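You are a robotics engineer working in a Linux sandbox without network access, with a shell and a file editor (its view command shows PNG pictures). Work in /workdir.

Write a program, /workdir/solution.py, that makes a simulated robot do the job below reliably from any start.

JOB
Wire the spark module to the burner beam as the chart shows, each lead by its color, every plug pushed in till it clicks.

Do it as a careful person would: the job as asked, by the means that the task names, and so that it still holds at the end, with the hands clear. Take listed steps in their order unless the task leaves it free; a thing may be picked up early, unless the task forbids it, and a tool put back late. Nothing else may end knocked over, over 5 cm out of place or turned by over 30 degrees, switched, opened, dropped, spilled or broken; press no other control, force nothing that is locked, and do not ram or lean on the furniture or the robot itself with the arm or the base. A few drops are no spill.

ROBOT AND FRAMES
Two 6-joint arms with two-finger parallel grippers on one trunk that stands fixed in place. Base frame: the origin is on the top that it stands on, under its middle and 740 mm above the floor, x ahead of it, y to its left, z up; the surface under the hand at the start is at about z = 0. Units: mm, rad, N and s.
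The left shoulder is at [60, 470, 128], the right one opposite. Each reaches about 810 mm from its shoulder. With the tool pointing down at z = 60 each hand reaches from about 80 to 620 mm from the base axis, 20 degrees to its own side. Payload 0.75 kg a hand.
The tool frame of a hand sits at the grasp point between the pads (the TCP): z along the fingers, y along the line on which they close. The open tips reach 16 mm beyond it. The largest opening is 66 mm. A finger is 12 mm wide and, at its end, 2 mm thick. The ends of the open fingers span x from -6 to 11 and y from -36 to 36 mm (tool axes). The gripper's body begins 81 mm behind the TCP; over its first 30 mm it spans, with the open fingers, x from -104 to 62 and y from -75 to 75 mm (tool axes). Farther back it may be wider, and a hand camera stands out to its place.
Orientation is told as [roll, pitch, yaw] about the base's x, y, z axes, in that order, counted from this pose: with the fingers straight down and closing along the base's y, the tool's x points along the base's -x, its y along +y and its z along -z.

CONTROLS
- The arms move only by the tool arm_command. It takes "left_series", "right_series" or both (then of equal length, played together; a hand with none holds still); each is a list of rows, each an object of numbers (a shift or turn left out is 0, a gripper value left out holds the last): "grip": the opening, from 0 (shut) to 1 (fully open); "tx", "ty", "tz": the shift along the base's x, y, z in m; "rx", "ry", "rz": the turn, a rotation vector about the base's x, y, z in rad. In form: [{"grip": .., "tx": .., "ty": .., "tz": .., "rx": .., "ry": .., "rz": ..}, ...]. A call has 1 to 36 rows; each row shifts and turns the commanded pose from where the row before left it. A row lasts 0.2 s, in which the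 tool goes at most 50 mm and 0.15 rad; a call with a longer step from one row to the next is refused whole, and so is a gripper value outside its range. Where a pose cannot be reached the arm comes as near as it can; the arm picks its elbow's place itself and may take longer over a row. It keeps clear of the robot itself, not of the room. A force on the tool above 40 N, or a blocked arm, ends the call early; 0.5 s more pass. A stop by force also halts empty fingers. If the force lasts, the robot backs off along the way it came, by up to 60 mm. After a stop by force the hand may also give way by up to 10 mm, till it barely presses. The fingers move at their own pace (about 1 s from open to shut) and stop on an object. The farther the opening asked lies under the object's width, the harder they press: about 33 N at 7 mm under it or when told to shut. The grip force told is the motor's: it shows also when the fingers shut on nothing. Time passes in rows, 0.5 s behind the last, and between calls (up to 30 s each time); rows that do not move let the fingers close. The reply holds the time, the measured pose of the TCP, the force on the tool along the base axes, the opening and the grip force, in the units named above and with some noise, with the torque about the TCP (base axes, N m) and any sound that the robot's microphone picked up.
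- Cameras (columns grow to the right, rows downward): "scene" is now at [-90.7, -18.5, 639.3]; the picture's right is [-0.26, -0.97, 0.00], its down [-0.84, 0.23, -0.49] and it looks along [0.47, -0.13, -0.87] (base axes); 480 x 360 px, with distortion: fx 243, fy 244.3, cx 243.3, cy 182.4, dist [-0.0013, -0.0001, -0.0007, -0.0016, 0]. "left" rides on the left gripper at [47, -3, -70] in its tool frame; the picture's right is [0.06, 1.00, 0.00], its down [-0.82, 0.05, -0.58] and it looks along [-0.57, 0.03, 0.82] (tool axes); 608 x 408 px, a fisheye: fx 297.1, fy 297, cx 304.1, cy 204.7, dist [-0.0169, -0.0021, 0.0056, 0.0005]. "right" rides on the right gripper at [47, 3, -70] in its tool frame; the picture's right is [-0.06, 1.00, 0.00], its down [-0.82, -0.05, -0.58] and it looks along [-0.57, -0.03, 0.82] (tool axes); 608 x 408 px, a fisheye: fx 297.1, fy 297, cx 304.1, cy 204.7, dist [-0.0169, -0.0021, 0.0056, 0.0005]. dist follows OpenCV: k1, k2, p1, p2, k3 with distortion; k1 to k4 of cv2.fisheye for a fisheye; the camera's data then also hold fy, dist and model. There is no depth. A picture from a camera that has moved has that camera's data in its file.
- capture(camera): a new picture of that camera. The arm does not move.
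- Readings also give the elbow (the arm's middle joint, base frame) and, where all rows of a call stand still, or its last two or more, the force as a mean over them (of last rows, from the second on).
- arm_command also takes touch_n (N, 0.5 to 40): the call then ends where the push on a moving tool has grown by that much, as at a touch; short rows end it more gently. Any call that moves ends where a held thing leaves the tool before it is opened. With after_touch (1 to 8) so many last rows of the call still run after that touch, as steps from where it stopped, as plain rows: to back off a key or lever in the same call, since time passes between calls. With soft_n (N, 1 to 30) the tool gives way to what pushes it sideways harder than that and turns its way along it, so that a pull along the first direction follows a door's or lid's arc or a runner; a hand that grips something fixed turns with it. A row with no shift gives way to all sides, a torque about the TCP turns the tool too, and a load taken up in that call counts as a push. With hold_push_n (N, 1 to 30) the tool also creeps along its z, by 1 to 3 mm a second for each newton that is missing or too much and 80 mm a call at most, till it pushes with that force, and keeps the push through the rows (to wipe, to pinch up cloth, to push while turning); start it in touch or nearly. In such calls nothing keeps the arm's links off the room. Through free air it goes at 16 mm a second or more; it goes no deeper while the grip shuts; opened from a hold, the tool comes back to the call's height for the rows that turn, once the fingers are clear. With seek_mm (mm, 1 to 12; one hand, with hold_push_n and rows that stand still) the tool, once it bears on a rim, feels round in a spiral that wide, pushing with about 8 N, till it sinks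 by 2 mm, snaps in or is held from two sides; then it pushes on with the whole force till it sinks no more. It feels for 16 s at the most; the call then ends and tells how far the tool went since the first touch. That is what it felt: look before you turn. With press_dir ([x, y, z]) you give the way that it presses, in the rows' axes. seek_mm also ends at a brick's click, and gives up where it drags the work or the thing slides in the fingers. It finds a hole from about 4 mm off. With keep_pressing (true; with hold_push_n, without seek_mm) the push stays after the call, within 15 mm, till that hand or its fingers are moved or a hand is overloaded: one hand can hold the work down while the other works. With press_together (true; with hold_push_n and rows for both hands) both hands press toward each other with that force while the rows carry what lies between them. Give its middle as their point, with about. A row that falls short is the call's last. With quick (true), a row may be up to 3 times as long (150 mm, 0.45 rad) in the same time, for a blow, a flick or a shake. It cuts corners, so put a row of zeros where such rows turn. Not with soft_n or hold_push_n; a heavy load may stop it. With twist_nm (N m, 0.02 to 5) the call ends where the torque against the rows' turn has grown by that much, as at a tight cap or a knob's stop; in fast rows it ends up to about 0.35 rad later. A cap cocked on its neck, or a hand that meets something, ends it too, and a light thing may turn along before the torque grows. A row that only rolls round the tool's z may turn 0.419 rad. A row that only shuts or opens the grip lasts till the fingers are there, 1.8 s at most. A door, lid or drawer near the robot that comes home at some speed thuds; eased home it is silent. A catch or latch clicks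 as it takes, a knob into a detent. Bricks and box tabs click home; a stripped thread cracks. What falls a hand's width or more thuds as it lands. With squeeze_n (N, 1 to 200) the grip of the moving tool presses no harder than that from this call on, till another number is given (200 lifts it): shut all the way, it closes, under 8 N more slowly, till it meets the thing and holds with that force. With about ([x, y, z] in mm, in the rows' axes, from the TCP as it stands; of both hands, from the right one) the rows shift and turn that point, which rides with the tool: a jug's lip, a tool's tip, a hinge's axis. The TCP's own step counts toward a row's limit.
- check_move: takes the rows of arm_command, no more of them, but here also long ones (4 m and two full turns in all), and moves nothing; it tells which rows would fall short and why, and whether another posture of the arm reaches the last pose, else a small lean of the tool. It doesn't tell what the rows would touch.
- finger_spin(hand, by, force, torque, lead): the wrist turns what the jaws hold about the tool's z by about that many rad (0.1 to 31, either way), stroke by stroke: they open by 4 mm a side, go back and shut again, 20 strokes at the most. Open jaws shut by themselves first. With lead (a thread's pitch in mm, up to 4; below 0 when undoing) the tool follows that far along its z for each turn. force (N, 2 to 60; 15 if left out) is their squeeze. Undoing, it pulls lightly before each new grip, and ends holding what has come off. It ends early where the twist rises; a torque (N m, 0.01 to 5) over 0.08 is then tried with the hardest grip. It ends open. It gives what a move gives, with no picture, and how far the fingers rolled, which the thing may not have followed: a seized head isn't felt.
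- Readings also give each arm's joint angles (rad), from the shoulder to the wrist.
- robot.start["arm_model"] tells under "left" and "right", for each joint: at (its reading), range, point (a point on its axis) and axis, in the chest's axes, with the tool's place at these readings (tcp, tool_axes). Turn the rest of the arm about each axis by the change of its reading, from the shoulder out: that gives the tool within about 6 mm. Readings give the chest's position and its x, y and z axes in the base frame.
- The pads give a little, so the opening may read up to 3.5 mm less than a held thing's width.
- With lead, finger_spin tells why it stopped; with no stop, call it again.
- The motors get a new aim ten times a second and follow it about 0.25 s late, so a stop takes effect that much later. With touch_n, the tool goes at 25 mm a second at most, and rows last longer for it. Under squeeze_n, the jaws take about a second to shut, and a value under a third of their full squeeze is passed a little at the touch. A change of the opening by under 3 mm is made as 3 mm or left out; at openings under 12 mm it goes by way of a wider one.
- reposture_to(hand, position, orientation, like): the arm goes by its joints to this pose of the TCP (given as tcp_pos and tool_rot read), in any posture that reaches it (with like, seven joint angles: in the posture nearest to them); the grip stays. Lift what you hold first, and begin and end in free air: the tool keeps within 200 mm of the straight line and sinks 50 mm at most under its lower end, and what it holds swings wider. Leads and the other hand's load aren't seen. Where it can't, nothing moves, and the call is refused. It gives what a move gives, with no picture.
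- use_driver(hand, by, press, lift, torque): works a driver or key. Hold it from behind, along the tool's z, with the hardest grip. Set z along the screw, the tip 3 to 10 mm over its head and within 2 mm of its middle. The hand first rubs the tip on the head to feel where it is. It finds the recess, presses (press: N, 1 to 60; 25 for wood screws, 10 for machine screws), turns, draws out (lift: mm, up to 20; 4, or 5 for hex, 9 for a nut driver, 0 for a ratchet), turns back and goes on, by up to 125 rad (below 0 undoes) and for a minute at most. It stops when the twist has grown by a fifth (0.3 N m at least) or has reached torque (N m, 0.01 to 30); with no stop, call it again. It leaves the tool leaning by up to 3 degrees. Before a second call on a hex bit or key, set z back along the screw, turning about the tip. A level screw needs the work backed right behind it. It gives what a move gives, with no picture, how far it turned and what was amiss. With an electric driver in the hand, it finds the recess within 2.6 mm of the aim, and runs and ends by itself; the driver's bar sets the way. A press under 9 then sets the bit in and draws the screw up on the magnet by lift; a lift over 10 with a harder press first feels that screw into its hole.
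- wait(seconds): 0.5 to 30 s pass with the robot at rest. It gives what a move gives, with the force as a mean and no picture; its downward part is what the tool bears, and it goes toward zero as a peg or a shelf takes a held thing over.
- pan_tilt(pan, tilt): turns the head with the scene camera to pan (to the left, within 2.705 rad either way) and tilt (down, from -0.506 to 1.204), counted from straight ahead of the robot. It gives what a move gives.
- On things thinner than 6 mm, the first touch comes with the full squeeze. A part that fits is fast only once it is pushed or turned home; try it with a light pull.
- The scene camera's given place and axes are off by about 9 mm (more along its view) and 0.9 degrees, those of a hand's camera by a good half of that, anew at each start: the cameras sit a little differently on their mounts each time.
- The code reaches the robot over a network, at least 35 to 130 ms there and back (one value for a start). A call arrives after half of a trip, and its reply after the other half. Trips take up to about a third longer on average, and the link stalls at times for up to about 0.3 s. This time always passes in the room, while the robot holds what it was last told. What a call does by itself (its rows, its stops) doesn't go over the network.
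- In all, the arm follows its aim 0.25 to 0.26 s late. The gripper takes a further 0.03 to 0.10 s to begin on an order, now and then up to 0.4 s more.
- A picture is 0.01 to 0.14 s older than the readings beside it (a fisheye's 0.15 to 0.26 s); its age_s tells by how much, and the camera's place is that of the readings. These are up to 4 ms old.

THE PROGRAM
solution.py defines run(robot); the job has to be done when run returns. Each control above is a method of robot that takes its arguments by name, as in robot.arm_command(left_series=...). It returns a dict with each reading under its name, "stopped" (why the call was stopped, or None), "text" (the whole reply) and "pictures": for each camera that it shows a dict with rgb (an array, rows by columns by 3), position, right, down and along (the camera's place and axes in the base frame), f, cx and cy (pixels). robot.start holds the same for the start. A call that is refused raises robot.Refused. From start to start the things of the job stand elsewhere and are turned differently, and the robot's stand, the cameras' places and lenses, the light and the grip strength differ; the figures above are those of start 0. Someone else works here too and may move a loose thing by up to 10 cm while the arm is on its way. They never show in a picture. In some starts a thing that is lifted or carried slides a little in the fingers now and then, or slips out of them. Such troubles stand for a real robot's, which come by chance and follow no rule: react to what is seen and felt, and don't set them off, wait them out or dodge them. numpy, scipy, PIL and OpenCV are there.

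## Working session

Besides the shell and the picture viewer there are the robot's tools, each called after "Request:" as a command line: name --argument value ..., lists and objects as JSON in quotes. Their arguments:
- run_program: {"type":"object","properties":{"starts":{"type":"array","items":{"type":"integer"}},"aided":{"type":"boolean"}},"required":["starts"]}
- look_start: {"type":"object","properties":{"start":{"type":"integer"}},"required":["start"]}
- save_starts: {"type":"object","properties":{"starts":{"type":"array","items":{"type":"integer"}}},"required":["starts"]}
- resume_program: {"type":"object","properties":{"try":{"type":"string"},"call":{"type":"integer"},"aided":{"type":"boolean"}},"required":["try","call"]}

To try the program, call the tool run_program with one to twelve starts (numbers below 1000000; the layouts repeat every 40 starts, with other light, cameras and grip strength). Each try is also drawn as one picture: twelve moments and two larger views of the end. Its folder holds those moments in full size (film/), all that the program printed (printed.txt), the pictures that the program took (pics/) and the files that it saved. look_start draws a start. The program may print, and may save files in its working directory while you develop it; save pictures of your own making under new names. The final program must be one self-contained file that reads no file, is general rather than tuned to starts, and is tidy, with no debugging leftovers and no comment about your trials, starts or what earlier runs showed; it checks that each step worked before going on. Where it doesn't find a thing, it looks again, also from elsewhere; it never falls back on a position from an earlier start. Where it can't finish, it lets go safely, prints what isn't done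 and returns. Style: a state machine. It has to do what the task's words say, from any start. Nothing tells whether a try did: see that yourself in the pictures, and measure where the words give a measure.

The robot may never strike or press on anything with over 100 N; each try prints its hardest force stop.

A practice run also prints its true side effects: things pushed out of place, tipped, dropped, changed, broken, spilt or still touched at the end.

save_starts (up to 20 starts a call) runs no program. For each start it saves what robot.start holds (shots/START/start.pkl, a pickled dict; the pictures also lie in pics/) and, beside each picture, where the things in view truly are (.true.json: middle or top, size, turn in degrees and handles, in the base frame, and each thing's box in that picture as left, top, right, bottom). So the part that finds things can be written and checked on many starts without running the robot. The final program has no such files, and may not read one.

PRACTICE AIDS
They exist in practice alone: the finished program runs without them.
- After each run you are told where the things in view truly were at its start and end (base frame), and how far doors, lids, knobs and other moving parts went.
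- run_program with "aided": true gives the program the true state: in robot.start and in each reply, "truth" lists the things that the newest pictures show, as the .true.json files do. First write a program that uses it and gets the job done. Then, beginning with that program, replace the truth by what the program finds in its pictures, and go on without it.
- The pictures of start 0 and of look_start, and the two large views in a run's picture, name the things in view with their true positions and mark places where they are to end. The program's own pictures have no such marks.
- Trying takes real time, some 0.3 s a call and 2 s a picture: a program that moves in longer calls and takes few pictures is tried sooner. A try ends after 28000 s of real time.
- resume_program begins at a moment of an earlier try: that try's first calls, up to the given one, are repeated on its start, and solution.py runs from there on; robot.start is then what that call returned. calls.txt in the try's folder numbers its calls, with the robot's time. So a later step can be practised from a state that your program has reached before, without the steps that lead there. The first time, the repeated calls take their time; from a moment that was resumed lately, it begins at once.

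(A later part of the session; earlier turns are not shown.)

```bash
cd /workdir && cat src/p3_leads.py
```

```text
# ---------------------------------------------------------------- leads and plugs

def lying(place, yaw):
    return frame([place[0], place[1], BARREL_RADIUS], turn(UP * yaw))


def yaw_of(pose):
    return np.arctan2(pose[1, 0], pose[0, 0])


def front_of_beam(points, margin=0.0):
    """Which points lie on the robot's side of the module and the beam."""
    x, y = points[..., 0], np.abs(points[..., 1])
    limit = np.where(y < MODULE_HALF_WIDTH + margin, 0, np.where(y < BEAM_HALF_WIDTH + 25, MODULE_DEPTH, 150))
    return x < limit - margin


def ring_patches(view, colour):
    """The pixels where a ring round a beam socket could be mistaken for a plug of this colour."""
    patches = np.zeros(view.grey.shape, np.uint8)
    circle = (RING_RADIUS + 2) * np.array([np.cos(angle) * LEFT + np.sin(angle) * UP for angle in np.arange(0, 6.2, 0.3)])
    for socket in SOCKETS:
        alike = colour == 'white' or (colour, socket.label) == ('yellow', 'GND')
        if alike and socket.part == 'beam' and (socket.place - view.eye) @ view.pose[:3, 2] > 20:
            cv2.fillPoly(patches, [np.int32(np.round(view.project(socket.place + circle)))], 1)
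    return patches > 0


class Colours:
    """For each lead's colour, how strongly each pixel of a view shows it."""

    def __init__(self, view):
        self.ground = view.on_level(np.stack(np.indices(view.grey.shape)[::-1], -1), 0.0)
        self.table = ((view.open > 0) & front_of_beam(self.ground)
                      & (np.abs(self.ground[..., :2] - [-200, 0]) < [350, 650]).all(-1))
        rgb = cv2.GaussianBlur(view.rgb, (0, 0), 0.6)
        bare = self.table & (rgb.min(2) > 0.72 * rgb.max(2)) & (view.grey > 45)
        cast = np.median(rgb[bare], 0) if bare.sum() > 500 else np.full(3, 110, np.float32)
        level = cast.mean()
        hue, saturation, value = np.moveaxis(cv2.cvtColor(rgb * level / cast, cv2.COLOR_RGB2HSV), 2, 0)
        chroma, pale = saturation * value, (1 - saturation) * value
        small = np.where(bare, pale, level)[::4, ::4].astype(np.uint8)
        around = cv2.resize(cv2.medianBlur(small, 25), hue.shape[::-1]).astype(np.float32)
        self.field = {'white': pale / (0.6 * around + 1)}
        self.mask = {'white': (pale > 1.22 * around) & (saturation < 0.25)}
        for colour, middle in HUES.items():
            off = np.abs((hue - middle + 180) % 360 - 180)
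            self.field[colour] = chroma / level * np.clip((1.6 - off / (14 if middle < 90 else 30)) / 0.6, 0, 1)
            half = 0.4 * cv2.dilate(self.field[colour], np.ones((5, 5)))
            self.mask[colour] = (self.field[colour] > np.maximum(half, 0.25)) & (saturation > 0.33)
        self.vague = {colour: ring_patches(view, colour) for colour in COLOURS}
        for colour in COLOURS:
            self.mask[colour] &= ~self.vague[colour]
        self.in_shade = dict(self.mask, white=(pale > 0.65 * around) & (saturation < 0.25))
        self.any = np.any(list(self.mask.values()), 0) & self.table

    def foreign(self, colour):
        return np.any([mask for other, mask in self.mask.items() if other != colour], 0) & ~self.mask[colour]


def plug_outline(pose, eye, sided=None):
    """Points on a plug's silhouette, the outline's direction there, and points inside behind them."""
    local = carry(inv(pose), eye)
    near = unit(local * [0, 1, 1])
    side = np.cross(AHEAD, near)
    sided = local[0] if sided is None else sided
    graze = np.arccos(min(BARREL_RADIUS / (local @ near), 1))
    rows = []
    for end, shares in ((1, np.linspace(-0.75, 0.75, 11)), (-1, np.array([-0.88, -0.75, -0.62, 0.62, 0.75, 0.88]))):
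        angles = np.pi - shares * (np.pi - graze) if end * sided > BARREL_HALF else shares * graze
        rows += [(end * BARREL_HALF, BARREL_RADIUS, angle, 0) for angle in angles]
    for angle in (-graze, graze):
        rows += [(along, BARREL_RADIUS, angle, 1) for along in np.linspace(-11.5, 11.5, 8)]
    for angle in (-np.pi / 2, np.pi / 2):
        rows += [(along, radius, angle, 1) for along, radius in ((-21, 3.1), (-28, 2), (-32, 2), (-36, 2))]
    along, radius, angle, lengthwise = np.array(rows).T[:, :, None]
    spoke = np.cos(angle) * near + np.sin(angle) * side
    directions = np.where(lengthwise, AHEAD, np.cross(AHEAD, spoke))
    cores = np.where(lengthwise, along, 0.5 * along) * AHEAD
    return carry(pose, along * AHEAD + radius * spoke), directions @ pose[:3, :3].T, carry(pose, cores)


# The parts of a plug's outline, and the doubts about its expected x, y, z, yaw and tilt.
FRONT, BARREL, TAIL = slice(0, 11), slice(0, 33), slice(33, 41)
LYING_DOUBT = (4, 4, 2.5, 0.15, 0.08)
HELD_DOUBT = (1.5, 0.5, 0.4, 0.01, 0.018)
TILTED_DOUBT = (1.5, 0.5, 0.4, 0.02, 0.06)
SEATED_DOUBT = (6, 0.6, 0.4, 0.02, 0.02)


def plug_contour(view, pose):
    """The silhouette's pixel places, its outward normals, and which points no finger hides."""
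    points, directions, cores = plug_outline(pose, view.eye)
    pixels, normals = outward(view, points, directions)
    normals *= np.sign(((pixels - view.project(cores)) * normals).sum(1))[:, None]
    in_tool = carry(view.mount @ inv(view.pose), points)
    if np.linalg.norm(in_tool[0]) > 40:
        return pixels, normals, view.sees(pixels)
    sight = np.linspace(in_tool, 0.5 * (in_tool + view.mount[:3, 3]), 25)
    return pixels, normals, ~in_finger(sight, view.opening, 0.8).any(0)


def best_shift(view, colour, poses, reach):
    """Of the poses, each shifted by up to reach along and across, the one whose outline fits best."""
    field, vague = view.colours.field[colour], view.colours.vague[colour]
    shifts = np.mgrid[-reach[0]:reach[0] + 0.1:1.5, -reach[1]:reach[1] + 0.1:1.5, 0:1].reshape(3, -1).T
    options = []
    for pose in poses:
        pixels, normals, _ = plug_contour(view, pose)
        pixels = pixels + (view.project(carry(pose, shifts)) - view.project(pose[:3, 3]))[:, None]
        gap = max(1.5, 1.3 / view.grain(pose[:3, 3])) * normals
        falls = np.clip(sample(field, pixels - gap) - sample(field, pixels + gap), -0.2, 0.7)
        scores = np.where(hits(vague, pixels), 0.15, falls).mean(1)
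        options.append((scores.max(), pose @ frame(shifts[scores.argmax()])))
    return max(options, key=lambda option: option[0])[1]


def fit_plug(view, colour, expected, start, spread):
    """Fit a plug's pose to the edges of its colour; spread holds the doubts about the expected pose.

    Returns the pose and, for each outline point, whether it is in view and whether an edge bears it out.
    """
    def posed(state):
        return expected @ frame(state[:3], turn(UP * state[3]) @ turn(LEFT * state[4]))

    step = inv(expected) @ start
    inset = -0.12 if colour == 'white' else -0.35
    state = np.r_[step[:3, 3], yaw_of(step), -step[2, 0], 0]
    grain = view.grain(start[:3, 3])
    foreign, vague = view.colours.foreign(colour), view.colours.vague[colour]
    for reach in (2.0, 1.2, 0.8):
        sided = carry(inv(posed(state)), view.eye)[0]
        pixels, normals, shown = plug_contour(view, posed(state))
        edges, falls = find_edges(view.colours.field[colour], pixels, normals, max(1.5, round(reach / grain)))
        shown &= ~(hits(foreign, pixels - max(1.5, 0.8 / grain) * normals) | hits(vague, pixels) | hits(vague, edges))
        weights = shown * np.clip(falls / 0.15 - 0.3, 0, 1) / 0.3
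        weights[TAIL] *= min(0.3 * grain, 1)

        def misses(state):
            outline = view.project(plug_outline(posed(state), view.eye, sided)[0])
            return ((outline - edges) * normals).sum(1) + inset + state[5]

        state = estimate(np.zeros(6), np.diag([*spread, 0.08]) ** 2, lambda s: misses(s) * weights, state, 3)[0]
    return posed(state), shown, shown & (np.abs(misses(state)) < max(0.9, 0.6 / grain)) & (falls > 0.07)


def agreement(view, colour, fit, least):
    """How well a fit's outline and inside agree with the picture, if at least so many points should show."""
    pose, shown, borne = fit
    middle = view.project(pose[:3, 3])
    inside = middle + (plug_contour(view, pose)[0][BARREL] - middle) * np.array([0.3, 0.7])[:, None, None]
    clear = ~hits(view.colours.foreign(colour) | view.colours.vague[colour], inside)
    masks = view.colours.in_shade if distance(pose, view.pose) < 160 else view.colours.mask
    filling = hits(masks[colour], inside)[clear].sum() / max(clear.sum(), 0.5 * clear.size)
    return borne[BARREL].sum() / max(shown[BARREL].sum(), least) * min(filling / 0.9, 1)


def find_plugs(view, colour):
    """The plugs of one colour that lie on the table in this view, as (quality, pose), the best first."""
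    colours = view.colours
    mask = cv2.morphologyEx((colours.mask[colour] & colours.table).astype(np.uint8), cv2.MORPH_CLOSE, np.ones((2, 2)))
    crossed = cv2.dilate(colours.foreign(colour).astype(np.uint8), np.ones((3, 3)))
    mask |= cv2.morphologyEx(mask, cv2.MORPH_CLOSE, np.ones((9, 9))) & crossed
    grain = view.grain(colours.ground)
    thickness = cv2.distanceTransform(mask, cv2.DIST_L2, 5) * grain * (grain < 1.9)
    for plug in view.seated:
        thickness[plug_patch(view, plug, 1.5)] = 0
    plugs = []
    for _ in range(10):
        pixel = np.unravel_index(thickness.argmax(), thickness.shape)
        if thickness[pixel] < 3.6:
            break
        place = view.on_level(pixel[::-1], BARREL_RADIUS)
        start = best_shift(view, colour, [lying(place, yaw) for yaw in np.radians(np.arange(0, 360, 10))], (12, 3))
        pose, _, borne = fit = fit_plug(view, colour, start, start, (4, 4, 2.5, 0.2, 0.08))
        quality = agreement(view, colour, fit, 26)
        thickness[np.linalg.norm(colours.ground - colours.ground[pixel], axis=-1) < 7] = 0
        if quality > 0.4 and borne[FRONT].mean() > 0.15:
            plugs.append((quality + 0.2 * borne[TAIL].mean(), pose))
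            cv2.fillConvexPoly(thickness, cv2.convexHull(np.int32(plug_contour(view, pose)[0][BARREL])), 0)
    plugs = best_first(plugs)
    return [plug for rank, plug in enumerate(plugs) if all(distance(plug[1], other) > 11 for _, other in plugs[:rank])]


def best_first(plugs):
    return sorted(plugs, key=lambda plug: -plug[0])


def pooled(old, new):
    """The plugs of two views together; of a plug that both show, the better sighting is kept."""
    kept = []
    for plug in new:
        twin = min(old, key=lambda other: distance(other[1], plug[1]), default=None)
        if twin and distance(twin[1], plug[1]) < 22:
            old = [other for other in old if other is not twin]
            plug = best_first([plug, twin])[0]
        kept.append(plug)
    return best_first(old + kept)


def refit_plug(view, colour, expected, spread, reach, rises=(0,)):
    """Find a plug again close to where it is expected; None if the picture does not bear it out."""
    fit = fit_plug(view, colour, expected, expected, spread)
    quality = agreement(view, colour, fit, 9)
    if quality < 0.85:
        for rise in rises:
            start = best_shift(view, colour, [expected @ frame(axes=turn(LEFT * rise))], reach)
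            other = fit_plug(view, colour, expected, start, spread)
            if agreement(view, colour, other, 9) > quality + 0.05:
                fit, quality = other, agreement(view, colour, other, 9)
    return fit[0] if quality > 0.5 else None


def refit_held(view, colour, expected):
    """Find a plug in the fingers again; it is taken to have slid or tilted only if its outline demands that."""
    plug, shown, borne = fit_plug(view, colour, expected, expected, HELD_DOUBT)
    if borne[BARREL].sum() > 0.92 * max(shown[BARREL].sum(), 12):
        return plug
    plug = refit_plug(view, colour, expected, TILTED_DOUBT, (9, 0), (0, -0.2, 0.2))
    if plug is None or abs(plug[:3, 0] @ expected[:3, 2]) > 0.11:
        return plug
    return fit_plug(view, colour, expected, plug, HELD_DOUBT)[0]


def plug_patch(view, pose, margin):
    """The pixels that a plug covers with its pin and the start of its cable, widened by margin mm."""
    def rim(along, radius):
        angles = np.linspace(0, 2 * np.pi, 16)
        return np.c_[np.full(16, along), (radius + margin) * np.cos(angles), (radius + margin) * np.sin(angles)]

    patch = np.zeros(view.grey.shape, np.uint8)
    for rims in ([rim(BARREL_HALF + margin, BARREL_RADIUS), rim(-BARREL_HALF - margin, BARREL_RADIUS),
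                  rim(BOOT_END - 15, CABLE_RADIUS)], [rim(BARREL_HALF, PIN_RADIUS), rim(PIN_TIP[0], PIN_RADIUS)]):
        hull = cv2.convexHull(np.int32(np.round(view.project(carry(pose, np.vstack(rims))))))
        cv2.fillConvexPoly(patch, hull, 1)
    return patch > 0


def share_of(view, mask, pose, lengthwise, sideways, heights):
    """The share of a box in the pose's frame, given by its ranges, whose picture lies in the mask."""
    points = np.stack(np.meshgrid(np.linspace(*lengthwise, 13), np.linspace(*sideways, 13), heights), -1)
    return hits(mask, view.project(carry(pose, points))).mean()


def trace_cable(view, colour, plug):
    """Frames along a plug's cable, 5 mm apart, each with x toward the plug; short hidden parts are bridged."""
    place, yaw = carry(plug, BOOT_END * AHEAD), yaw_of(plug)
    bends, course, seen = np.linspace(-0.4, 0.4, 17), [], 0
    while len(course) < min(seen + 7, MIDDLE_STEP + 13):
        place[2] = max(place[2] - 0.5, CABLE_RADIUS)
        probes = place - np.array([heading(yaw + bend) for bend in bends])[:, None] * np.arange(3, 16, 3)[:, None]
        strength = np.minimum(sample(view.colours.field[colour], view.project(probes)), 2).mean(1)
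        yaw += bends[(ndimage.gaussian_filter1d(strength, 1.5, mode='nearest') - 0.1 * np.abs(bends)).argmax()]
        place = place - 5 * heading(yaw)
        course.append(frame(place, turn(UP * yaw)))
        pixel = view.project(place[None])
        if view.sees(pixel)[0] and hits(view.colours.mask[colour], pixel)[0]:
            seen = len(course)
    return course[:seen]


def without_specks(mask):
    """A colour's mask without the small patches where two other colours blend into it."""
    labels = ndimage.label(ndimage.binary_opening(mask, np.ones((2, 2))), np.ones((3, 3)))[0]
    return (labels > 0) & (np.bincount(labels.ravel())[labels] > 50)


def lying_across(view, colour, plug, course):
    """The colours of the leads that lie on top of a plug or of the course of its cable."""
    places = np.array([carry(plug, BARREL_HALF * AHEAD), plug[:3, 3], carry(plug, BOOT_END * AHEAD)]
                      + [spot[:3, 3] for spot in course])
    pixels = view.project(np.linspace(places[:-1], places[1:], 10, endpoint=False))
    hidden = view.sees(pixels) & ~hits(view.colours.mask[colour], pixels)
    return {other for other in COLOURS if (hidden & hits(without_specks(view.colours.mask[other]), pixels)).sum() > 3}


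def pinched_colour(view):
    """The colour of the cable between the fingertips; one that shows no hue is white."""
    tool = view.pose @ inv(view.mount)
    shares = {colour: share_of(view, view.colours.mask[colour], tool, (-10, 25), (-7, 7), [13]) for colour in HUES}
    return max(shares, key=shares.get) if max(shares.values()) > 0.01 else 'white'


def refit_cable(view, colour, spot):
    """The frame on a cable that this view shows close to the spot; None if it is not there."""
    pixels = np.argwhere(view.colours.mask[colour] & (view.open > 0))[:, ::-1]
    points = carry(inv(spot), view.on_level(pixels, spot[2, 3]))
    along, across = points[(np.abs(points[:, :2]) < [13, 17]).all(1), :2].T
    if len(along) < 60 or np.ptp(along) < 6:
        return None
    slope, offset = np.polyfit(along, across, 1)
    return spot @ frame(offset * LEFT, turn(UP * np.clip(slope, -0.4, 0.4)))


# ---------------------------------------------------------------- the chart

def label_score(box, label):
    """How well a label fits the white lettering in a box of the chart."""
    half_width, height = (28, 15.5) if len(label) > 1 else (14, 23)
    return max(cv2.matchTemplate(box, render(Drawing(label, share * height), (half_width, 13), 1.0, (1.2, 1.2)),
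                                 cv2.TM_CCOEFF_NORMED).max() for share in (0.92, 1, 1.08))


def read_chart(view):
    """The two sockets for each colour as the chart shows them, or None if this view does not tell."""
    pixels = view.upright(CHART_MIDDLE, 260, 170, 1.0, CHART_LEAN)
    grey = sample(view.grey, pixels)
    down, across = np.abs(np.mgrid[-100:101, -42:43])
    pattern = np.float32((across > CHART_BOX[0]) | (np.abs(wrap(2 * np.pi * down / CHART_ROW_PITCH))
                                                    > 2 * np.pi * CHART_BOX[1] / CHART_ROW_PITCH))
    fits = cv2.matchTemplate(grey, pattern, cv2.TM_CCOEFF_NORMED)
    columns, ends = [], []
    for part, half in zip(('module', 'beam'), np.array_split(np.arange(fits.shape[1]), 2)):
        top, left = np.unravel_index(fits[:, half].argmax(), fits[:, half].shape)
        boxes = [(half[left] + 42, top + 100 + round(row * CHART_ROW_PITCH)) for row in range(-2, 3)]
        sockets = [socket for socket in SOCKETS if socket.part == part]
        scores = np.array([[label_score(grey[y - 17:y + 18, x - 33:x + 34], socket.label) for socket in sockets]
                           for x, y in boxes])
        rows, picks = linear_sum_assignment(-scores)
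        if scores[rows, picks].min() < 0.55:
            return None
        columns.append(np.array(boxes))
        ends.append([sockets[pick] for pick in picks])
    strengths = []
    for left, right in zip(*columns):
        line = np.linspace(left, right, 40)[7:-7, None] + [[0, below] for below in range(-2, 17)]
        strengths.append([np.median(np.ptp(sample(sample(view.colours.field[colour], pixels), line), axis=1))
                          for colour in HUES] + [0.2])
    rows, picks = linear_sum_assignment(strengths, maximize=True)
    if np.array(strengths)[rows, picks].min() < 0.2:
        return None
    return {COLOURS[pick]: pair for pick, pair in zip(picks, zip(*ends))}
```

```bash
cd /workdir && cat src/p4_arm.py
```

```text
# ---------------------------------------------------------------- one arm

class Trouble(Exception):
    """A step has not worked."""


class Lag:
    """Learns how far an arm's joints stay behind their commands.

    Its state holds, for each joint, the friction, the sag under the arm's weight and a rest that fades as
    the arm moves on. The first six rows of its covariance tell how well the commanded pose is known.
    """

    FRICTION = np.array([2.8, 15.5, 8, 2.8, 4, 2.6]) * 1e-3
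    SAG = np.array([0, 46, 16, 20, 30, 0]) * 1e-6
    SCATTER = np.array([1.2, 1.5, 2, 2.5, 2.5, 2.5]) * 1e-3
    AIM, REST = np.array([6, 6, 6, 0.015, 0.015, 0.015]), np.full(6, 3.5e-3)

    def __init__(self, chain):
        self.chain = chain
        self.way = np.zeros(6)
        self.state = np.r_[self.FRICTION, self.SAG, np.zeros(6)]
        self.first = np.diag(np.r_[self.AIM, 5e-4 + 0.15 * self.FRICTION, 2e-7 + 0.25 * self.SAG, self.REST]) ** 2
        self.cover = self.first.copy()

    def slopes(self, angles):
        return np.hstack([np.diag(self.way), np.diag(self.chain.jacobian(angles)[1][2]), np.eye(6)])

    def command(self, before, angles):
        """What to command so that the joints, coming from before, come to rest at these angles."""
        self.way = np.where(np.abs(angles - before) > 0.0005, np.sign(angles - before), self.way)
        return angles + self.slopes(angles) @ self.state

    def after_stop(self, angles):
        """The pose that the arm must be aimed at when a stop has left it standing at these angles."""
        self.way = np.zeros(6)
        self.cover[:6, :6] += np.diag(self.AIM) ** 2
        return self.chain.pose(self.command(angles, angles))

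    def learn(self, command, start, end):
        """Take in how a move has ended; returns the pose that it must truly have been aimed at.

        An end far from the expected one counts for little, since the hand may have touched something.
        """
        keep = np.r_[np.ones(18), np.full(6, np.exp(-np.linalg.norm(end - start) - 0.03))]
        self.state *= keep[6:]
        self.cover = self.cover * np.outer(keep, keep) + (1.002 - keep ** 2) * self.first
        pose, jacobian = self.chain.jacobian(end)
        surprise = command - end - self.slopes(end) @ self.state
        telling = (np.abs(end - start) > 0.002) | (surprise * self.way > 0)
        slopes = np.hstack([inv(jacobian) @ block_diag(np.eye(3), pose[:3, :3]), self.slopes(end)])[telling]
        trust = inv(slopes @ self.cover @ slopes.T + np.diag(self.SCATTER[telling] ** 2))
        oddness = max(surprise[telling] @ trust @ surprise[telling] / 20, 1)
        gain = self.cover @ slopes.T @ trust / oddness ** 2
        change = gain @ np.clip(surprise[telling], -0.03, 0.03)
        self.state += change[6:]
        self.cover -= gain @ slopes @ self.cover
        self.cover = (self.cover + self.cover.T) / 2 + 0.03 * min(oddness - 1, 3) * self.first
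        return shifted(self.chain.pose(command), -change[:3]) @ frame(axes=turn(-change[3:6]))


class Arm:
    """Moves one hand to true poses in the work frame, making up for the joints' friction and sag."""

    STIFFNESS = np.array([170, 250, 350, 100, 160, 30]) * 1e3
    HULL = np.array([[x, y, -81] for x in (-104, -20, 62) for y in (-75, 0, 75)]
                    + [[x, y, -110] for x in (-104, 62) for y in (-75, 75)]
                    + [[65, y, -60] for y in (-20, 20)]
                    + [[x, side * y, z] for side in (1, -1)
                       for z, y, *xs in ((16, 14, -3, 7), (0, 20, -6, 11), (-15, 25, -8, 15), (-30, 30, -11, 17),
                                         (-36, 37, -12, 20), (-42, 53, -14, 24), (-50, 75, -20, 26)) for x in xs])

    def __init__(self, robot, side):
        self.robot, self.side, self.sign = robot, side, SIDES[side]
        self.chain = Chain(robot.start, side)
        self.locator = Locator(self.chain, 480 * AHEAD)
        self.read(robot.start)
        self.aim = self.chain.pose(self.angles)
        self.lag = Lag(self.chain)

    @property
    def pose(self):
        return self.locator.tool(self.angles)

    def station(self, x, out, z, pitch=0.0):
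        """A hand pose that is given from the robot's base, out mm to this arm's own side."""
        return inv(self.locator.parts()[1]) @ frame([x, out * self.sign, z], hand_axes(pitch=pitch))

    def read(self, reply):
        def reading(name):
            return np.array(reply[f'{self.side}_{name}'], float)

        pose = frame(reading('tcp_pos'), Rotation.from_euler('xyz', reading('tool_rot')).as_matrix() @ FINGERS_DOWN)
        self.angles = self.chain.solve(pose, reading('joint angles')[self.chain.moving])[0]
        self.opening, self.squeeze = float(reading('grip_width')), float(reading('gripper_force'))
        self.force = reading('force')
        self.clicked = any(sound in str(reply.get('heard')) for sound in ('snap', 'click'))

    def strain(self, angles):
        """Nil for an easy posture; over 1 near full stretch, a straight wrist or a joint's limit."""
        room = np.minimum(angles - self.chain.limits[:, 0], self.chain.limits[:, 1] - angles).min()
        return max((1.05 - angles[2]) / 0.55, (0.7 - angles[4]) / 0.45, (0.35 - room) / 0.25, 0)

    def collides(self, pose, seated):
        x, y, z = carry(pose, self.HULL).T
        top = np.where(np.abs(y) < 25, BUTTON[2] + 10, MODULE_HEIGHT + 4)
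        module = (x > -1.5) & (np.abs(y) < MODULE_HALF_WIDTH + 4) & (z < top)
        beam = (x > MODULE_DEPTH - 3) & (np.abs(y) < BEAM_HALF_WIDTH + 25) & (z < BEAM_HEIGHT + 10)
        plugs = [(x > socket.place[0] - 55) & (np.hypot(y - socket.place[1], z - SOCKET_HEIGHT) < 11)
                 for socket in seated]
        hand = carry(self.locator.parts()[1] @ pose, np.vstack([self.HULL, [[0, 0, -200]]]))[:, :2]
        shoulder = self.chain.points[0, :2]
        return ((module | beam | (x > 150) | (z < -4)).any() or np.any(plugs)
                or np.linalg.norm(hand, axis=1).min() < 85 or np.linalg.norm(hand - shoulder, axis=1).min() < 130
                or np.linalg.norm(np.linspace(shoulder, hand[-1], 20), axis=1).min() < 110)

    def effort(self, poses, seated=(), stretch=FULL_STRETCH):
        """The worst strain over the poses; infinite if one is out of reach or would collide."""
        worst = 0.0
        for pose in poses:
            in_base = self.locator.parts()[1] @ pose
            if np.linalg.norm(self.chain.stretch(in_base)) > stretch or self.collides(pose, seated):
                return np.inf
            swing = np.arctan2(*(in_base[:2, 3] - self.chain.points[0, :2])[::-1])
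            twist = wrap(np.arctan2(-in_base[0, 1], in_base[1, 1]) - swing)
            sense = self.chain.axes[0, 2]
            angles, miss = self.locator.solve(pose, np.array([sense * swing, 0.7, 1.3, 0, 1.1, -sense * twist]))
            worst = max(worst, self.strain(angles))
            if miss > 0.5 or worst > 1:
                return np.inf
        return worst

    def route(self, goals, pace):
        """Joint angles along straight lines through the goals, with a rest at each."""
        path, angles, pose = [], self.angles, self.pose
        for goal in goals:
            shift, rotation = difference(pose, goal)
            count = int(max(np.linalg.norm(shift) / pace, np.linalg.norm(rotation) / 0.12)) + 1
            for share in np.arange(1, count + 1) / count:
                between = frame(pose[:3, 3] + share * shift, turn(share * rotation) @ pose[:3, :3])
                angles, miss = self.locator.solve(between, angles)
                if miss > 3:
                    raise Trouble(f'the {self.side} arm cannot reach there')
                path.append(angles)
            path.append(angles)
            pose = goal
        return path

    def send(self, rows):
        before = self.angles
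        for first in range(0, len(rows), 36):
            reply = self.robot.arm_command(**{f'{self.side}_series': rows[first:first + 36]})
            self.read(reply)
            if reply['stopped']:
                self.aim = self.lag.after_stop(self.angles)
                raise Trouble(f"the {self.side} arm was stopped: {reply['stopped']}")
        self.locator.travel(400 * np.linalg.norm(self.angles - before))

    def move(self, *goals, pace=42.0, opening=None, push=None):
        """Go through the goals; with push, end by pressing along the work frame's x with that force."""
        start, rows = self.angles, []
        path = self.route(goals, pace)
        befores, loads = [start] + path, np.zeros(len(path))
        jacobian, forward = self.chain.jacobian(path[-1])[1], np.r_[self.locator.parts()[1][:3, 0], 0, 0, 0]
        if push is not None:
            path += [path[-1]] * 2
            befores = np.array(path) - (path[-1] - start + np.linalg.solve(jacobian, 5 * forward))
            loads = np.r_[loads[1:], 0.5, 1, 1] * push
        lever = jacobian.T @ forward / self.STIFFNESS
        for before, angles, load in zip(befores, path, loads):
            command = self.lag.command(before, angles) + load * lever
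            aim = self.chain.pose(command)
            shift, rotation = difference(self.aim, aim)
            count = int(max(np.linalg.norm(shift) / 49, np.linalg.norm(rotation) / 0.145)) + 1
            steps = np.r_[shift / 1000, rotation] / count
            rows += [dict(zip(('tx', 'ty', 'tz', 'rx', 'ry', 'rz'), steps.tolist())) for _ in range(count)]
            self.aim = aim
        if opening is not None:
            rows[0]['grip'] = opening / FULL_OPENING
        self.send(rows)
        if push is None:
            self.aim = self.lag.learn(command, start, self.angles)

    def fly(self, goal, opening=None):
        """Go to the goal by a way that stays above the plugs and off the beam."""
        def clear(pose, front, floor):
            x, y, z = pose[:3, 3]
            return frame([min(x, front), y, max(z, floor)], pose[:3, :3])

        stops = [self.pose]
        for stop in (clear(self.pose, np.inf, 55), clear(self.pose, -65, 80), clear(goal, -65, 80)):
            if min(distance(stop, stops[-1]), distance(stop, goal)) > 10:
                stops.append(stop)
        self.move(*stops[1:], goal, opening=opening)

    def grip(self, opening):
        self.send([{'grip': min(opening / FULL_OPENING, 1.0)}, {'tx': 0.0}, {'tx': 0.0}])

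    def shut(self):
        """Shut the fingers, taking the strain off the joints first if they bear on the table."""
        if self.force[2] > 13:
            self.lag.way = np.zeros(6)
            self.move(self.pose)
        self.grip(0)

    def picture(self):
        return View(self.robot.capture(camera=self.side)['pictures'][self.side])

    def look(self, seated=(), held=None):
        """A picture with its pose corrected by the sockets in view, and with the fingers masked."""
        view = self.picture()
        view.mount, view.opening = self.locator.mount, self.opening
        view.pose = self.pose @ view.mount
        hide_fingers(view, self.opening + 3.2 * (held is not None))
        past_fingers = view.open.copy()
        for plug in [home(socket) for socket in seated] + ([] if held is None else [self.pose @ held]):
            view.open[plug_patch(view, plug, 0.8)] = 0
        view.marks = self.locator.register(view, self.angles, seated)
        view.open, view.seated = past_fingers, [home(socket) for socket in seated]
        return view


def home(socket):
    """The pose of a plug that is pushed all the way into a socket."""
    return frame(socket.place - BARREL_HALF * AHEAD)


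def grasp_pose(pitch, along, depth, flipped=False):
    """The tool's pose in a plug's or cable's frame: pads at x = along, fingertips depth under the axis."""
    height = 16.3 * np.cos(pitch) + 7.3 * np.sin(pitch) - depth
    ahead = (height - 2.3 * np.sin(pitch)) * np.tan(pitch) - 2.3 * np.cos(pitch)
    return (frame(along * AHEAD, turn(UP * np.pi * flipped))
            @ frame([-ahead, 0, height], hand_axes(pitch=pitch)))
```

```bash
cd /workdir && sed -n 1,370p src/p5_job.py
```

```text
# ---------------------------------------------------------------- the job

State = Enum('State', 'FIND_BEAM CALIBRATE READ_CHART CHOOSE LOCATE SURVEY SHIFT PLAN UNCOVER REACH GRASP '
                      'LAY_DOWN ALIGN PUSH RELEASE CHECK RESEAT INSPECT RECOVER FINISH')
Grip = namedtuple('Grip', 'arm pitch flipped')
End = namedtuple('End', 'plug socket other side')
Errand = namedtuple('Errand', 'grip plug target socket')
Pinch = namedtuple('Pinch', 'grip spot step')
Haul = namedtuple('Haul', 'pinch path target')

GRIP_ALONG, GRIP_DEPTH = 2.5, BARREL_RADIUS - 0.7
HELD_WIDTHS, PINCHED_WIDTHS = (9.0, 14.0), (0.8, 4.5)
HANGING_HEIGHT = 252.0
STANCES = [(pitch, False) for pitch in (0, 0.3, 0.4, 0.5, 0.6, 0.7)] + [(0, True), (0.3, True)]
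SEARCH_SPOTS = [np.array([x, y, 0.0]) for x in (-70, -200, -320) for y in (-440, -220, 0, 220, 440)]
PROBES = np.array([[0, 0, 0], [0, 0, 0], [0, 0, 1.3], [0, 0, -1.3], [0, 1.3, 0], [0, -1.3, 0], [0, 0, 2.5], [0, 0, -2.5]])
PUSH_FORCES, HOMING_FORCE = (11.0, 17.0, 23.0, 0.0, 23.0), 10.0
ERRANDS_PER_LEAD = 24
CATCH_GAP, HOME_GAP = 4.5, 1.4


def grip_pose(grip, along=GRIP_ALONG):
    return grasp_pose(grip.pitch, along, GRIP_DEPTH, grip.flipped)


def pinch_pose(grip):
    return grasp_pose(grip.pitch, 0, CABLE_RADIUS + 1.2, grip.flipped)


def cheapest(options, what):
    """The choice out of (cost, choice) pairs that costs least."""
    cost, choice = min(options, key=lambda option: option[0], default=(np.inf, None))
    if cost == np.inf:
        raise Trouble(f'there is no {what}')
    return choice


def raised(pose, height):
    return shifted(pose, height * UP)


def levelled(pose, most=0.0):
    """The pose with its rise held to the most that is given."""
    rise = np.arcsin(pose[2, 0])
    return pose @ frame(axes=turn(LEFT * (rise - np.clip(rise, -most, most))))


class Job:
    """The state machine: each state is a method that does its step, checks it and names the next state."""

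    def __init__(self, robot):
        self.robot = robot
        self.arms = [Arm(robot, side) for side in SIDES]
        self.grips = [Grip(arm, pitch, flipped) for arm in self.arms for pitch, flipped in STANCES]
        self.arm = None
        self.chart = {}
        self.seated, self.clicked, self.unchecked, self.inspected = set(), set(), [], False
        self.sightings = {colour: [] for colour in COLOURS}
        self.under, self.missed = {}, []
        self.attempts = Counter()
        self.colour = self.errand = self.haul = self.plug = None
        self.held = self.first_hold = self.reference = None
        self.probe = self.tries = self.setbacks = 0

    def run(self):
        state = State.FIND_BEAM
        while state:
            self.attempts[state] += 1
            try:
                state = getattr(self, state.name.lower())()
            except (Trouble, self.robot.Refused) as trouble:
                print(f'{state.name}: {trouble}')
                state = State.RECOVER

    # ------------------------------------------------------------ shared steps

    def park(self, arm):
        arm.fly(arm.station(310, 390, 230))

    def use(self, arm):
        """Make this the working arm; the other one gets out of its way."""
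        if self.arm not in (None, arm):
            self.park(self.arm)
        self.arm = arm

    def look_from(self, poses):
        """A view from the easiest of the hand poses, the earlier ones and the working arm preferred."""
        options = [(arm.effort([pose]) + 0.15 * rank + 0.35 * (arm is not self.arm), arm, pose)
                   for rank, pose in enumerate(poses) for arm in self.arms]
        cost, arm, pose = min(options, key=lambda option: option[0])
        if cost == np.inf:
            return None
        self.use(arm)
        arm.fly(pose, opening=FULL_OPENING)
        return arm.look(self.seated)

    def overlook(self, spot, height=180.0):
        """A view from above that shows the table round the spot between the fingers."""
        def pose(pitch, roll):
            back = (height + 70) * np.tan(pitch + 0.3) - 47 * np.cos(pitch) - 70 * np.sin(pitch)
            axes = hand_axes(pitch=pitch, roll=roll)
            return frame([min(spot[0] - back, -65), spot[1] - height * np.sin(roll), height * np.cos(roll)], axes)

        return self.look_from([pose(pitch, roll) for pitch in (0, -0.3) for roll in (0, 0.3, -0.3)])

    def open_sockets(self, colour):
        return [socket for socket in self.chart[colour] if socket not in self.seated]

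    def holding(self):
        return self.held is not None and HELD_WIDTHS[0] < self.arm.opening < HELD_WIDTHS[1]

    def pinching(self):
        return PINCHED_WIDTHS[0] < self.arm.opening < PINCHED_WIDTHS[1]

    def efforts(self, plug, grips, stretch=EASY_STRETCH):
        """For each grip that can hold a plug in this pose, how awkward that is."""
        costs = {}
        for grip in grips:
            pose = plug @ grip_pose(grip)
            cost = grip.arm.effort([pose, shifted(pose, [-25, 0, 50])], self.seated, stretch)
            if cost < np.inf:
                costs[grip] = cost ** 2 + abs(grip.pitch - 0.5) + 0.5 * grip.flipped
        return costs

    # ------------------------------------------------------------ getting to know the place

    def find_beam(self):
        place = None if self.attempts[State.RECOVER] else find_button(View(self.robot.start['pictures']['scene']))
        for pan, tilt in ((0.0, 1.0), (0.4, 0.9), (-0.4, 0.9), (0.0, 0.6)):
            if place is None:
                for arm in self.arms:
                    self.park(arm)
                self.robot.pan_tilt(pan=pan, tilt=tilt)
                place = find_button(View(self.robot.capture(camera='scene')['pictures']['scene']))
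        if place is None:
            print('The spark module is nowhere to be seen.')
            return State.FINISH
        for arm in self.arms:
            arm.locator = Locator(arm.chain, place - BUTTON)
            self.park(arm)
        return State.CALIBRATE

    def calibrate(self):
        """Each hand learns how its camera sits and where the sockets are, and takes note of the plugs."""
        seen = {colour: [] for colour in COLOURS}
        for arm in self.arms:
            self.use(arm)
            self.find_mount(arm)
            good = 0
            for x, y, z, pitch in ((-170, 130, 190, 0.3), (-120, 200, 115, 0.45), (-130, 110, 115, 0.2),
                                   (-260, 130, 180, 0.0), (-220, 300, 180, 0.0), (-130, 300, 180, 0.0)):
                pose = frame([x, y * arm.sign, z], hand_axes(pitch=pitch))
                if arm.effort([pose]) < np.inf:
                    arm.fly(pose, opening=FULL_OPENING)
                    view = arm.look()
                    good += len(view.marks) >= 5
                    for colour in COLOURS if good and z > 150 else ():
                        seen[colour] = pooled(seen[colour], find_plugs(view, colour))
            if not good:
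                raise Trouble(f'the {arm.side} camera does not make out the sockets')
        self.sightings = {colour: [pose for quality, pose in seen[colour][:2] if quality > 0.65] for colour in COLOURS}
        return State.READ_CHART

    def find_mount(self, arm):
        fits = []
        for x, out in ((230, 250), (230, 150), (280, 450)):
            arm.fly(arm.station(x, out, 120, -0.1), opening=FULL_OPENING)
            views, widths = [], []
            for opening in (FULL_OPENING, 28.0):
                arm.grip(opening)
                views.append(arm.picture())
                widths.append(arm.opening)
            fits.append(fit_mount(arm.side, views, widths))
            if fits[-1][1] > 0.75:
                break
        arm.locator.mount = max(fits, key=lambda fit: fit[1])[0]

    def read_chart(self):
        for x, z, pitch in ((-210, 165, 0.5), (-240, 185, 0.5), (-190, 210, 0.55), (-270, 160, 0.6), (-230, 230, 0.4)):
            view = self.look_from([frame([x, y, z], hand_axes(np.arctan2(-y, CHART_MIDDLE[0] - x), pitch))
                                   for y in (0, 50, -50)])
            self.chart = view and read_chart(view) or {}
            if self.chart:
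                return State.CHOOSE
        raise Trouble('the chart cannot be read')

    # ------------------------------------------------------------ choosing what to move

    def choose(self):
        """Leads that lie on top come first; of these, those in the middle whose loops will cover least."""
        def rank(colour):
            places = np.array([socket.place for socket in self.chart[colour]])
            span = np.ptp(places[:, 1])
            bend = places.mean(0) - (U_LENGTH + 30 - 0.4 * span) * AHEAD
            room = min((np.linalg.norm(self.middle(loose) - bend) for loose in waiting
                        if loose != colour and len(self.sightings[loose]) == 2), default=np.inf)
            aside = abs(np.mean([plug[1, 3] for plug in self.sightings[colour]] or [500]))
            return (self.attempts[colour] // 8, self.buried(colour), colour != self.colour,
                    aside - span + 5 * max(120 - room, 0))

        self.setbacks = 0
        if self.unchecked:
            return State.CHECK
        waiting = [colour for colour in self.chart
                   if self.open_sockets(colour) and self.attempts[colour] < ERRANDS_PER_LEAD]
        if not waiting:
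            return State.INSPECT
        colour = min(waiting, key=rank)
        if colour != self.colour:
            self.colour, self.tries = colour, 0
        self.attempts[self.colour] += 1
        return State.LOCATE

    def middle(self, colour):
        return np.mean([carry(plug, -U_LENGTH * AHEAD) for plug in self.sightings[colour]], 0)

    def buried(self, colour):
        return any(self.open_sockets(other) for other in self.under.get(colour, ()))

    def locate(self):
        wanted = len(self.open_sockets(self.colour))
        hints = self.sightings[self.colour]
        places = [plug[:3, 3] for plug in hints]
        middle = np.mean(places or [socket.place for socket in self.chart[self.colour]], 0)
        spots = [middle] + places * (len(places) > 1) + sorted(SEARCH_SPOTS, key=lambda spot: np.linalg.norm(spot - middle))
        found = []
        for count, view in enumerate(filter(None, map(self.overlook, spots))):
            found = pooled(found, [(quality + 0.2 * any(distance(pose, hint) < 8 for hint in hints), pose)
                                   for quality, pose in find_plugs(view, self.colour)])
            if sum(quality > 0.75 for quality, _ in found) >= (wanted if count < 4 else 1):
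                break
        self.sightings[self.colour] = [pose for _, pose in found[:wanted]]
        if not found:
            self.attempts[self.colour] += 5
            self.unchecked += self.open_sockets(self.colour)
            self.seated.update(self.unchecked)
            raise Trouble(f'no loose {self.colour} plug is to be seen')
        return State.SURVEY if wanted == 2 else State.PLAN

    def survey(self):
        """See what lies across a loose lead: plugged in from under another one, it would link with that."""
        colour, sightings = self.colour, self.sightings[self.colour]
        view = self.overlook(np.mean([carry(plug, -90 * AHEAD) for plug in sightings], 0), 220.0)
        if view is None:
            return State.PLAN
        plugs = [self.spot_plug(view, plug, otherwise=plug) for plug in sightings]
        courses = [trace_cable(view, colour, plug) for plug in plugs]
        over = {other for plug, course in zip(plugs, courses) for other in lying_across(view, colour, plug, course)}
        self.under[colour] = () if colour in self.under else over
        if self.buried(colour):
            return State.CHOOSE
        shifts_allowed = 5 if over else 0 if all(map(self.direct, self.ends())) else 1
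        if self.attempts[colour, State.SHIFT] >= shifts_allowed:
            return State.PLAN
        self.attempts[colour, State.SHIFT] += 1
        pinches = [pinch for course in courses for pinch in self.pinches(view, course, MIDDLE_STEP, 20, HANGING_HEIGHT)]
        self.haul = cheapest(self.hauls(pinches, plugs), f'way to shift the {colour} lead')
        return State.SHIFT

    def ends(self):
        """The lead's loose ends with their sockets, so paired and ordered that its cable does not cross itself."""
        plugs = [levelled(plug) for plug in self.sightings[self.colour]]
        sockets = sorted(self.chart[self.colour], key=lambda socket: -socket.place[1])
        if len(plugs) == 1:
            socket = min(self.open_sockets(self.colour), key=lambda socket: distance(plugs[0], home(socket)))
            other = sockets[socket == sockets[0]]
            return [End(plugs[0], socket, home(other), np.sign(socket.place[1] - other.place[1]))]
        forward = plugs[0][:3, 0] + plugs[1][:3, 0] + 0.5 * AHEAD
        left, right = sorted(plugs, key=lambda plug: -np.cross(forward, plug[:3, 3])[2])
        ends = [End(left, sockets[0], right, 1), End(right, sockets[1], left, -1)]
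        return sorted(ends, key=lambda end: end.side * (end.other[1, 3] - end.socket.place[1]))

    def plan(self):
        """Plug the next end in if one arm can take it there; otherwise lay it where the other arm can."""
        ends = self.ends()
        end = ends[self.tries // 4 % len(ends)]
        self.tries += 1
        taking = self.efforts(end.plug, self.grips)
        self.plug = end.plug
        if not taking:
            return State.UNCOVER
        self.errand = cheapest(self.direct(end) or self.relays(end, taking), 'spot to hand the plug over')
        return State.REACH

    def direct(self, end):
        """Errands that take a plug straight to its socket."""
        putting = self.ways_in(end.socket)
        return [(cost + putting[grip][0], Errand(grip, end.plug, putting[grip][1], end.socket))
                for grip, cost in self.efforts(end.plug, putting).items()]

    def ways_in(self, socket):
        """For each grip that can push a plug into the socket, the effort and the plug's pose, rolled to suit."""
        ways, grips = {}, [grip for grip in self.grips if grip.pitch and not grip.flipped]
        for roll in (0, 0.25, -0.25):
            target = home(socket) @ frame(axes=turn(AHEAD * roll))
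            for grip, cost in self.efforts(target, grips, FULL_STRETCH).items():
                if cost + abs(roll) < ways.get(grip, (np.inf,))[0]:
                    ways[grip] = (cost + abs(roll), target)
        return ways

    def putters(self, socket):
        ways = self.ways_in(socket)
        return sorted(ways, key=lambda grip: ways[grip][0])[:3]

    def onward(self, spot, putters):
        """How awkward it will be to take a plug up from the spot, however its cable turns it."""
        return max(min(self.efforts(spot @ frame(axes=turn(UP * swing)), putters).values(), default=np.inf)
                   for swing in (-0.45, 0.45))

    def spots(self, start, yaws, sides):
        """Spots in the middle of the table for plugs that lie so far to the sides, each with its cost."""
        middle = self.arm.station(0, 0, 0)[1, 3]
        view = self.overlook(np.array([-190, middle + np.clip(start[1, 3] - middle, -40, 40), 0]), 200.0)
        if view is None:
            return []
        taken = view.colours.foreign(self.colour) | ~view.colours.table | (view.open == 0)

        def crowding(plug):
            return (8 * share_of(view, taken, plug, (-30, 25), (-20, 20), [2])
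                    + 4 * share_of(view, taken, plug, (-60, 45), (-45, 45), [2]))

        spots = [lying((x, middle + y), yaw) for x in range(-290, -60, 20) for y in range(-200, 201, 20) for yaw in yaws]
        return [(sum(crowding(spot @ frame(side * LEFT)) for side in sides)
                 + distance(spot, start) / 300 + 0.3 * abs(yaw_of(spot)), spot) for spot in spots]

    def relays(self, end, taking):
        """Errands that lay a plug on a free spot from where it can be plugged in."""
        def bending(spot):
            away = spot[:3, 3] - carry(end.other, -150 * AHEAD)
            return (0.4 * abs(wrap(yaw_of(spot) - np.arctan2(away[1], away[0])))
                    + max(70 - end.side * (spot[1, 3] - end.other[1, 3]), 0) / 70)

        spots = [(cost + bending(spot), spot) for cost, spot in self.spots(end.plug, (0, 0.6, -0.6, 1.3, -1.3), [0])
                 if distance(spot, end.plug) > 40 and distance(spot, end.other) < LEAD_REACH]
        putters, takers = self.putters(end.socket), sorted(taking, key=taking.get)[:3]
        options = []
        for cost, spot in sorted(spots, key=lambda option: option[0]):
            cost += self.onward(spot, putters) if len(options) < 60 else np.inf
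            if cost < np.inf:
                options += [(cost + taking[grip] + effort, Errand(grip, end.plug, spot, None))
                            for grip, effort in self.efforts(spot, takers).items()]
        return options

    def pinches(self, view, course, liked, leeway, lift):
        """Ways to take a cable near the liked step of its course, clear of other leads, and lift it."""
        foreign, options = view.colours.foreign(self.colour), []
        for step, spot in enumerate(course):
            if step and step - liked in range(-leeway, leeway + 1, 2):
                cost = (abs(step - liked) / 10 + 3 * sum(distance(spot, other) < 20 for other in self.missed)
                        + sum(10 * share_of(view, foreign, spot, (-14, 14), (-side, side), [0]) for side in (10, 17, 25)))
                for grip in [Grip(arm, pitch, flipped) for arm in self.arms for pitch in (0.2, 0.55) for flipped in (0, 1)]:
                    pose = spot @ pinch_pose(grip)
                    effort = grip.arm.effort([pose, raised(pose, lift)], self.seated) ** 2
                    options.append((cost + effort + grip.pitch / 2, Pinch(grip, spot, step)))
        return [option for option in options if option[0] < np.inf]

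    def hauls(self, pinches, plugs):
        """Ways to carry a lead, hanging from its middle, to a free spot and lay it out there."""
        best = cheapest(pinches, f'hold on the {self.colour} cable')
        front = np.mean([plug[:3, 3] for plug in plugs], 0)
        lead = lying(front, np.arctan2(*(front - best.spot[:3, 3])[1::-1]))
        height = HANGING_HEIGHT + 5 * abs(best.step - MIDDLE_STEP)
        sides = U_WIDTH / 2, -U_WIDTH / 2
        putters = [self.putters(socket) for socket in sorted(self.chart[self.colour], key=lambda socket: -socket.place[1])]
        options = []
        for cost, spot in sorted(self.spots(lead, (0, 0.4, -0.4), sides), key=lambda option: option[0]):
            hauls = []
            for pinching, pinch in pinches if spot[0, 3] < -100 and len(options) < 80 else ():
```

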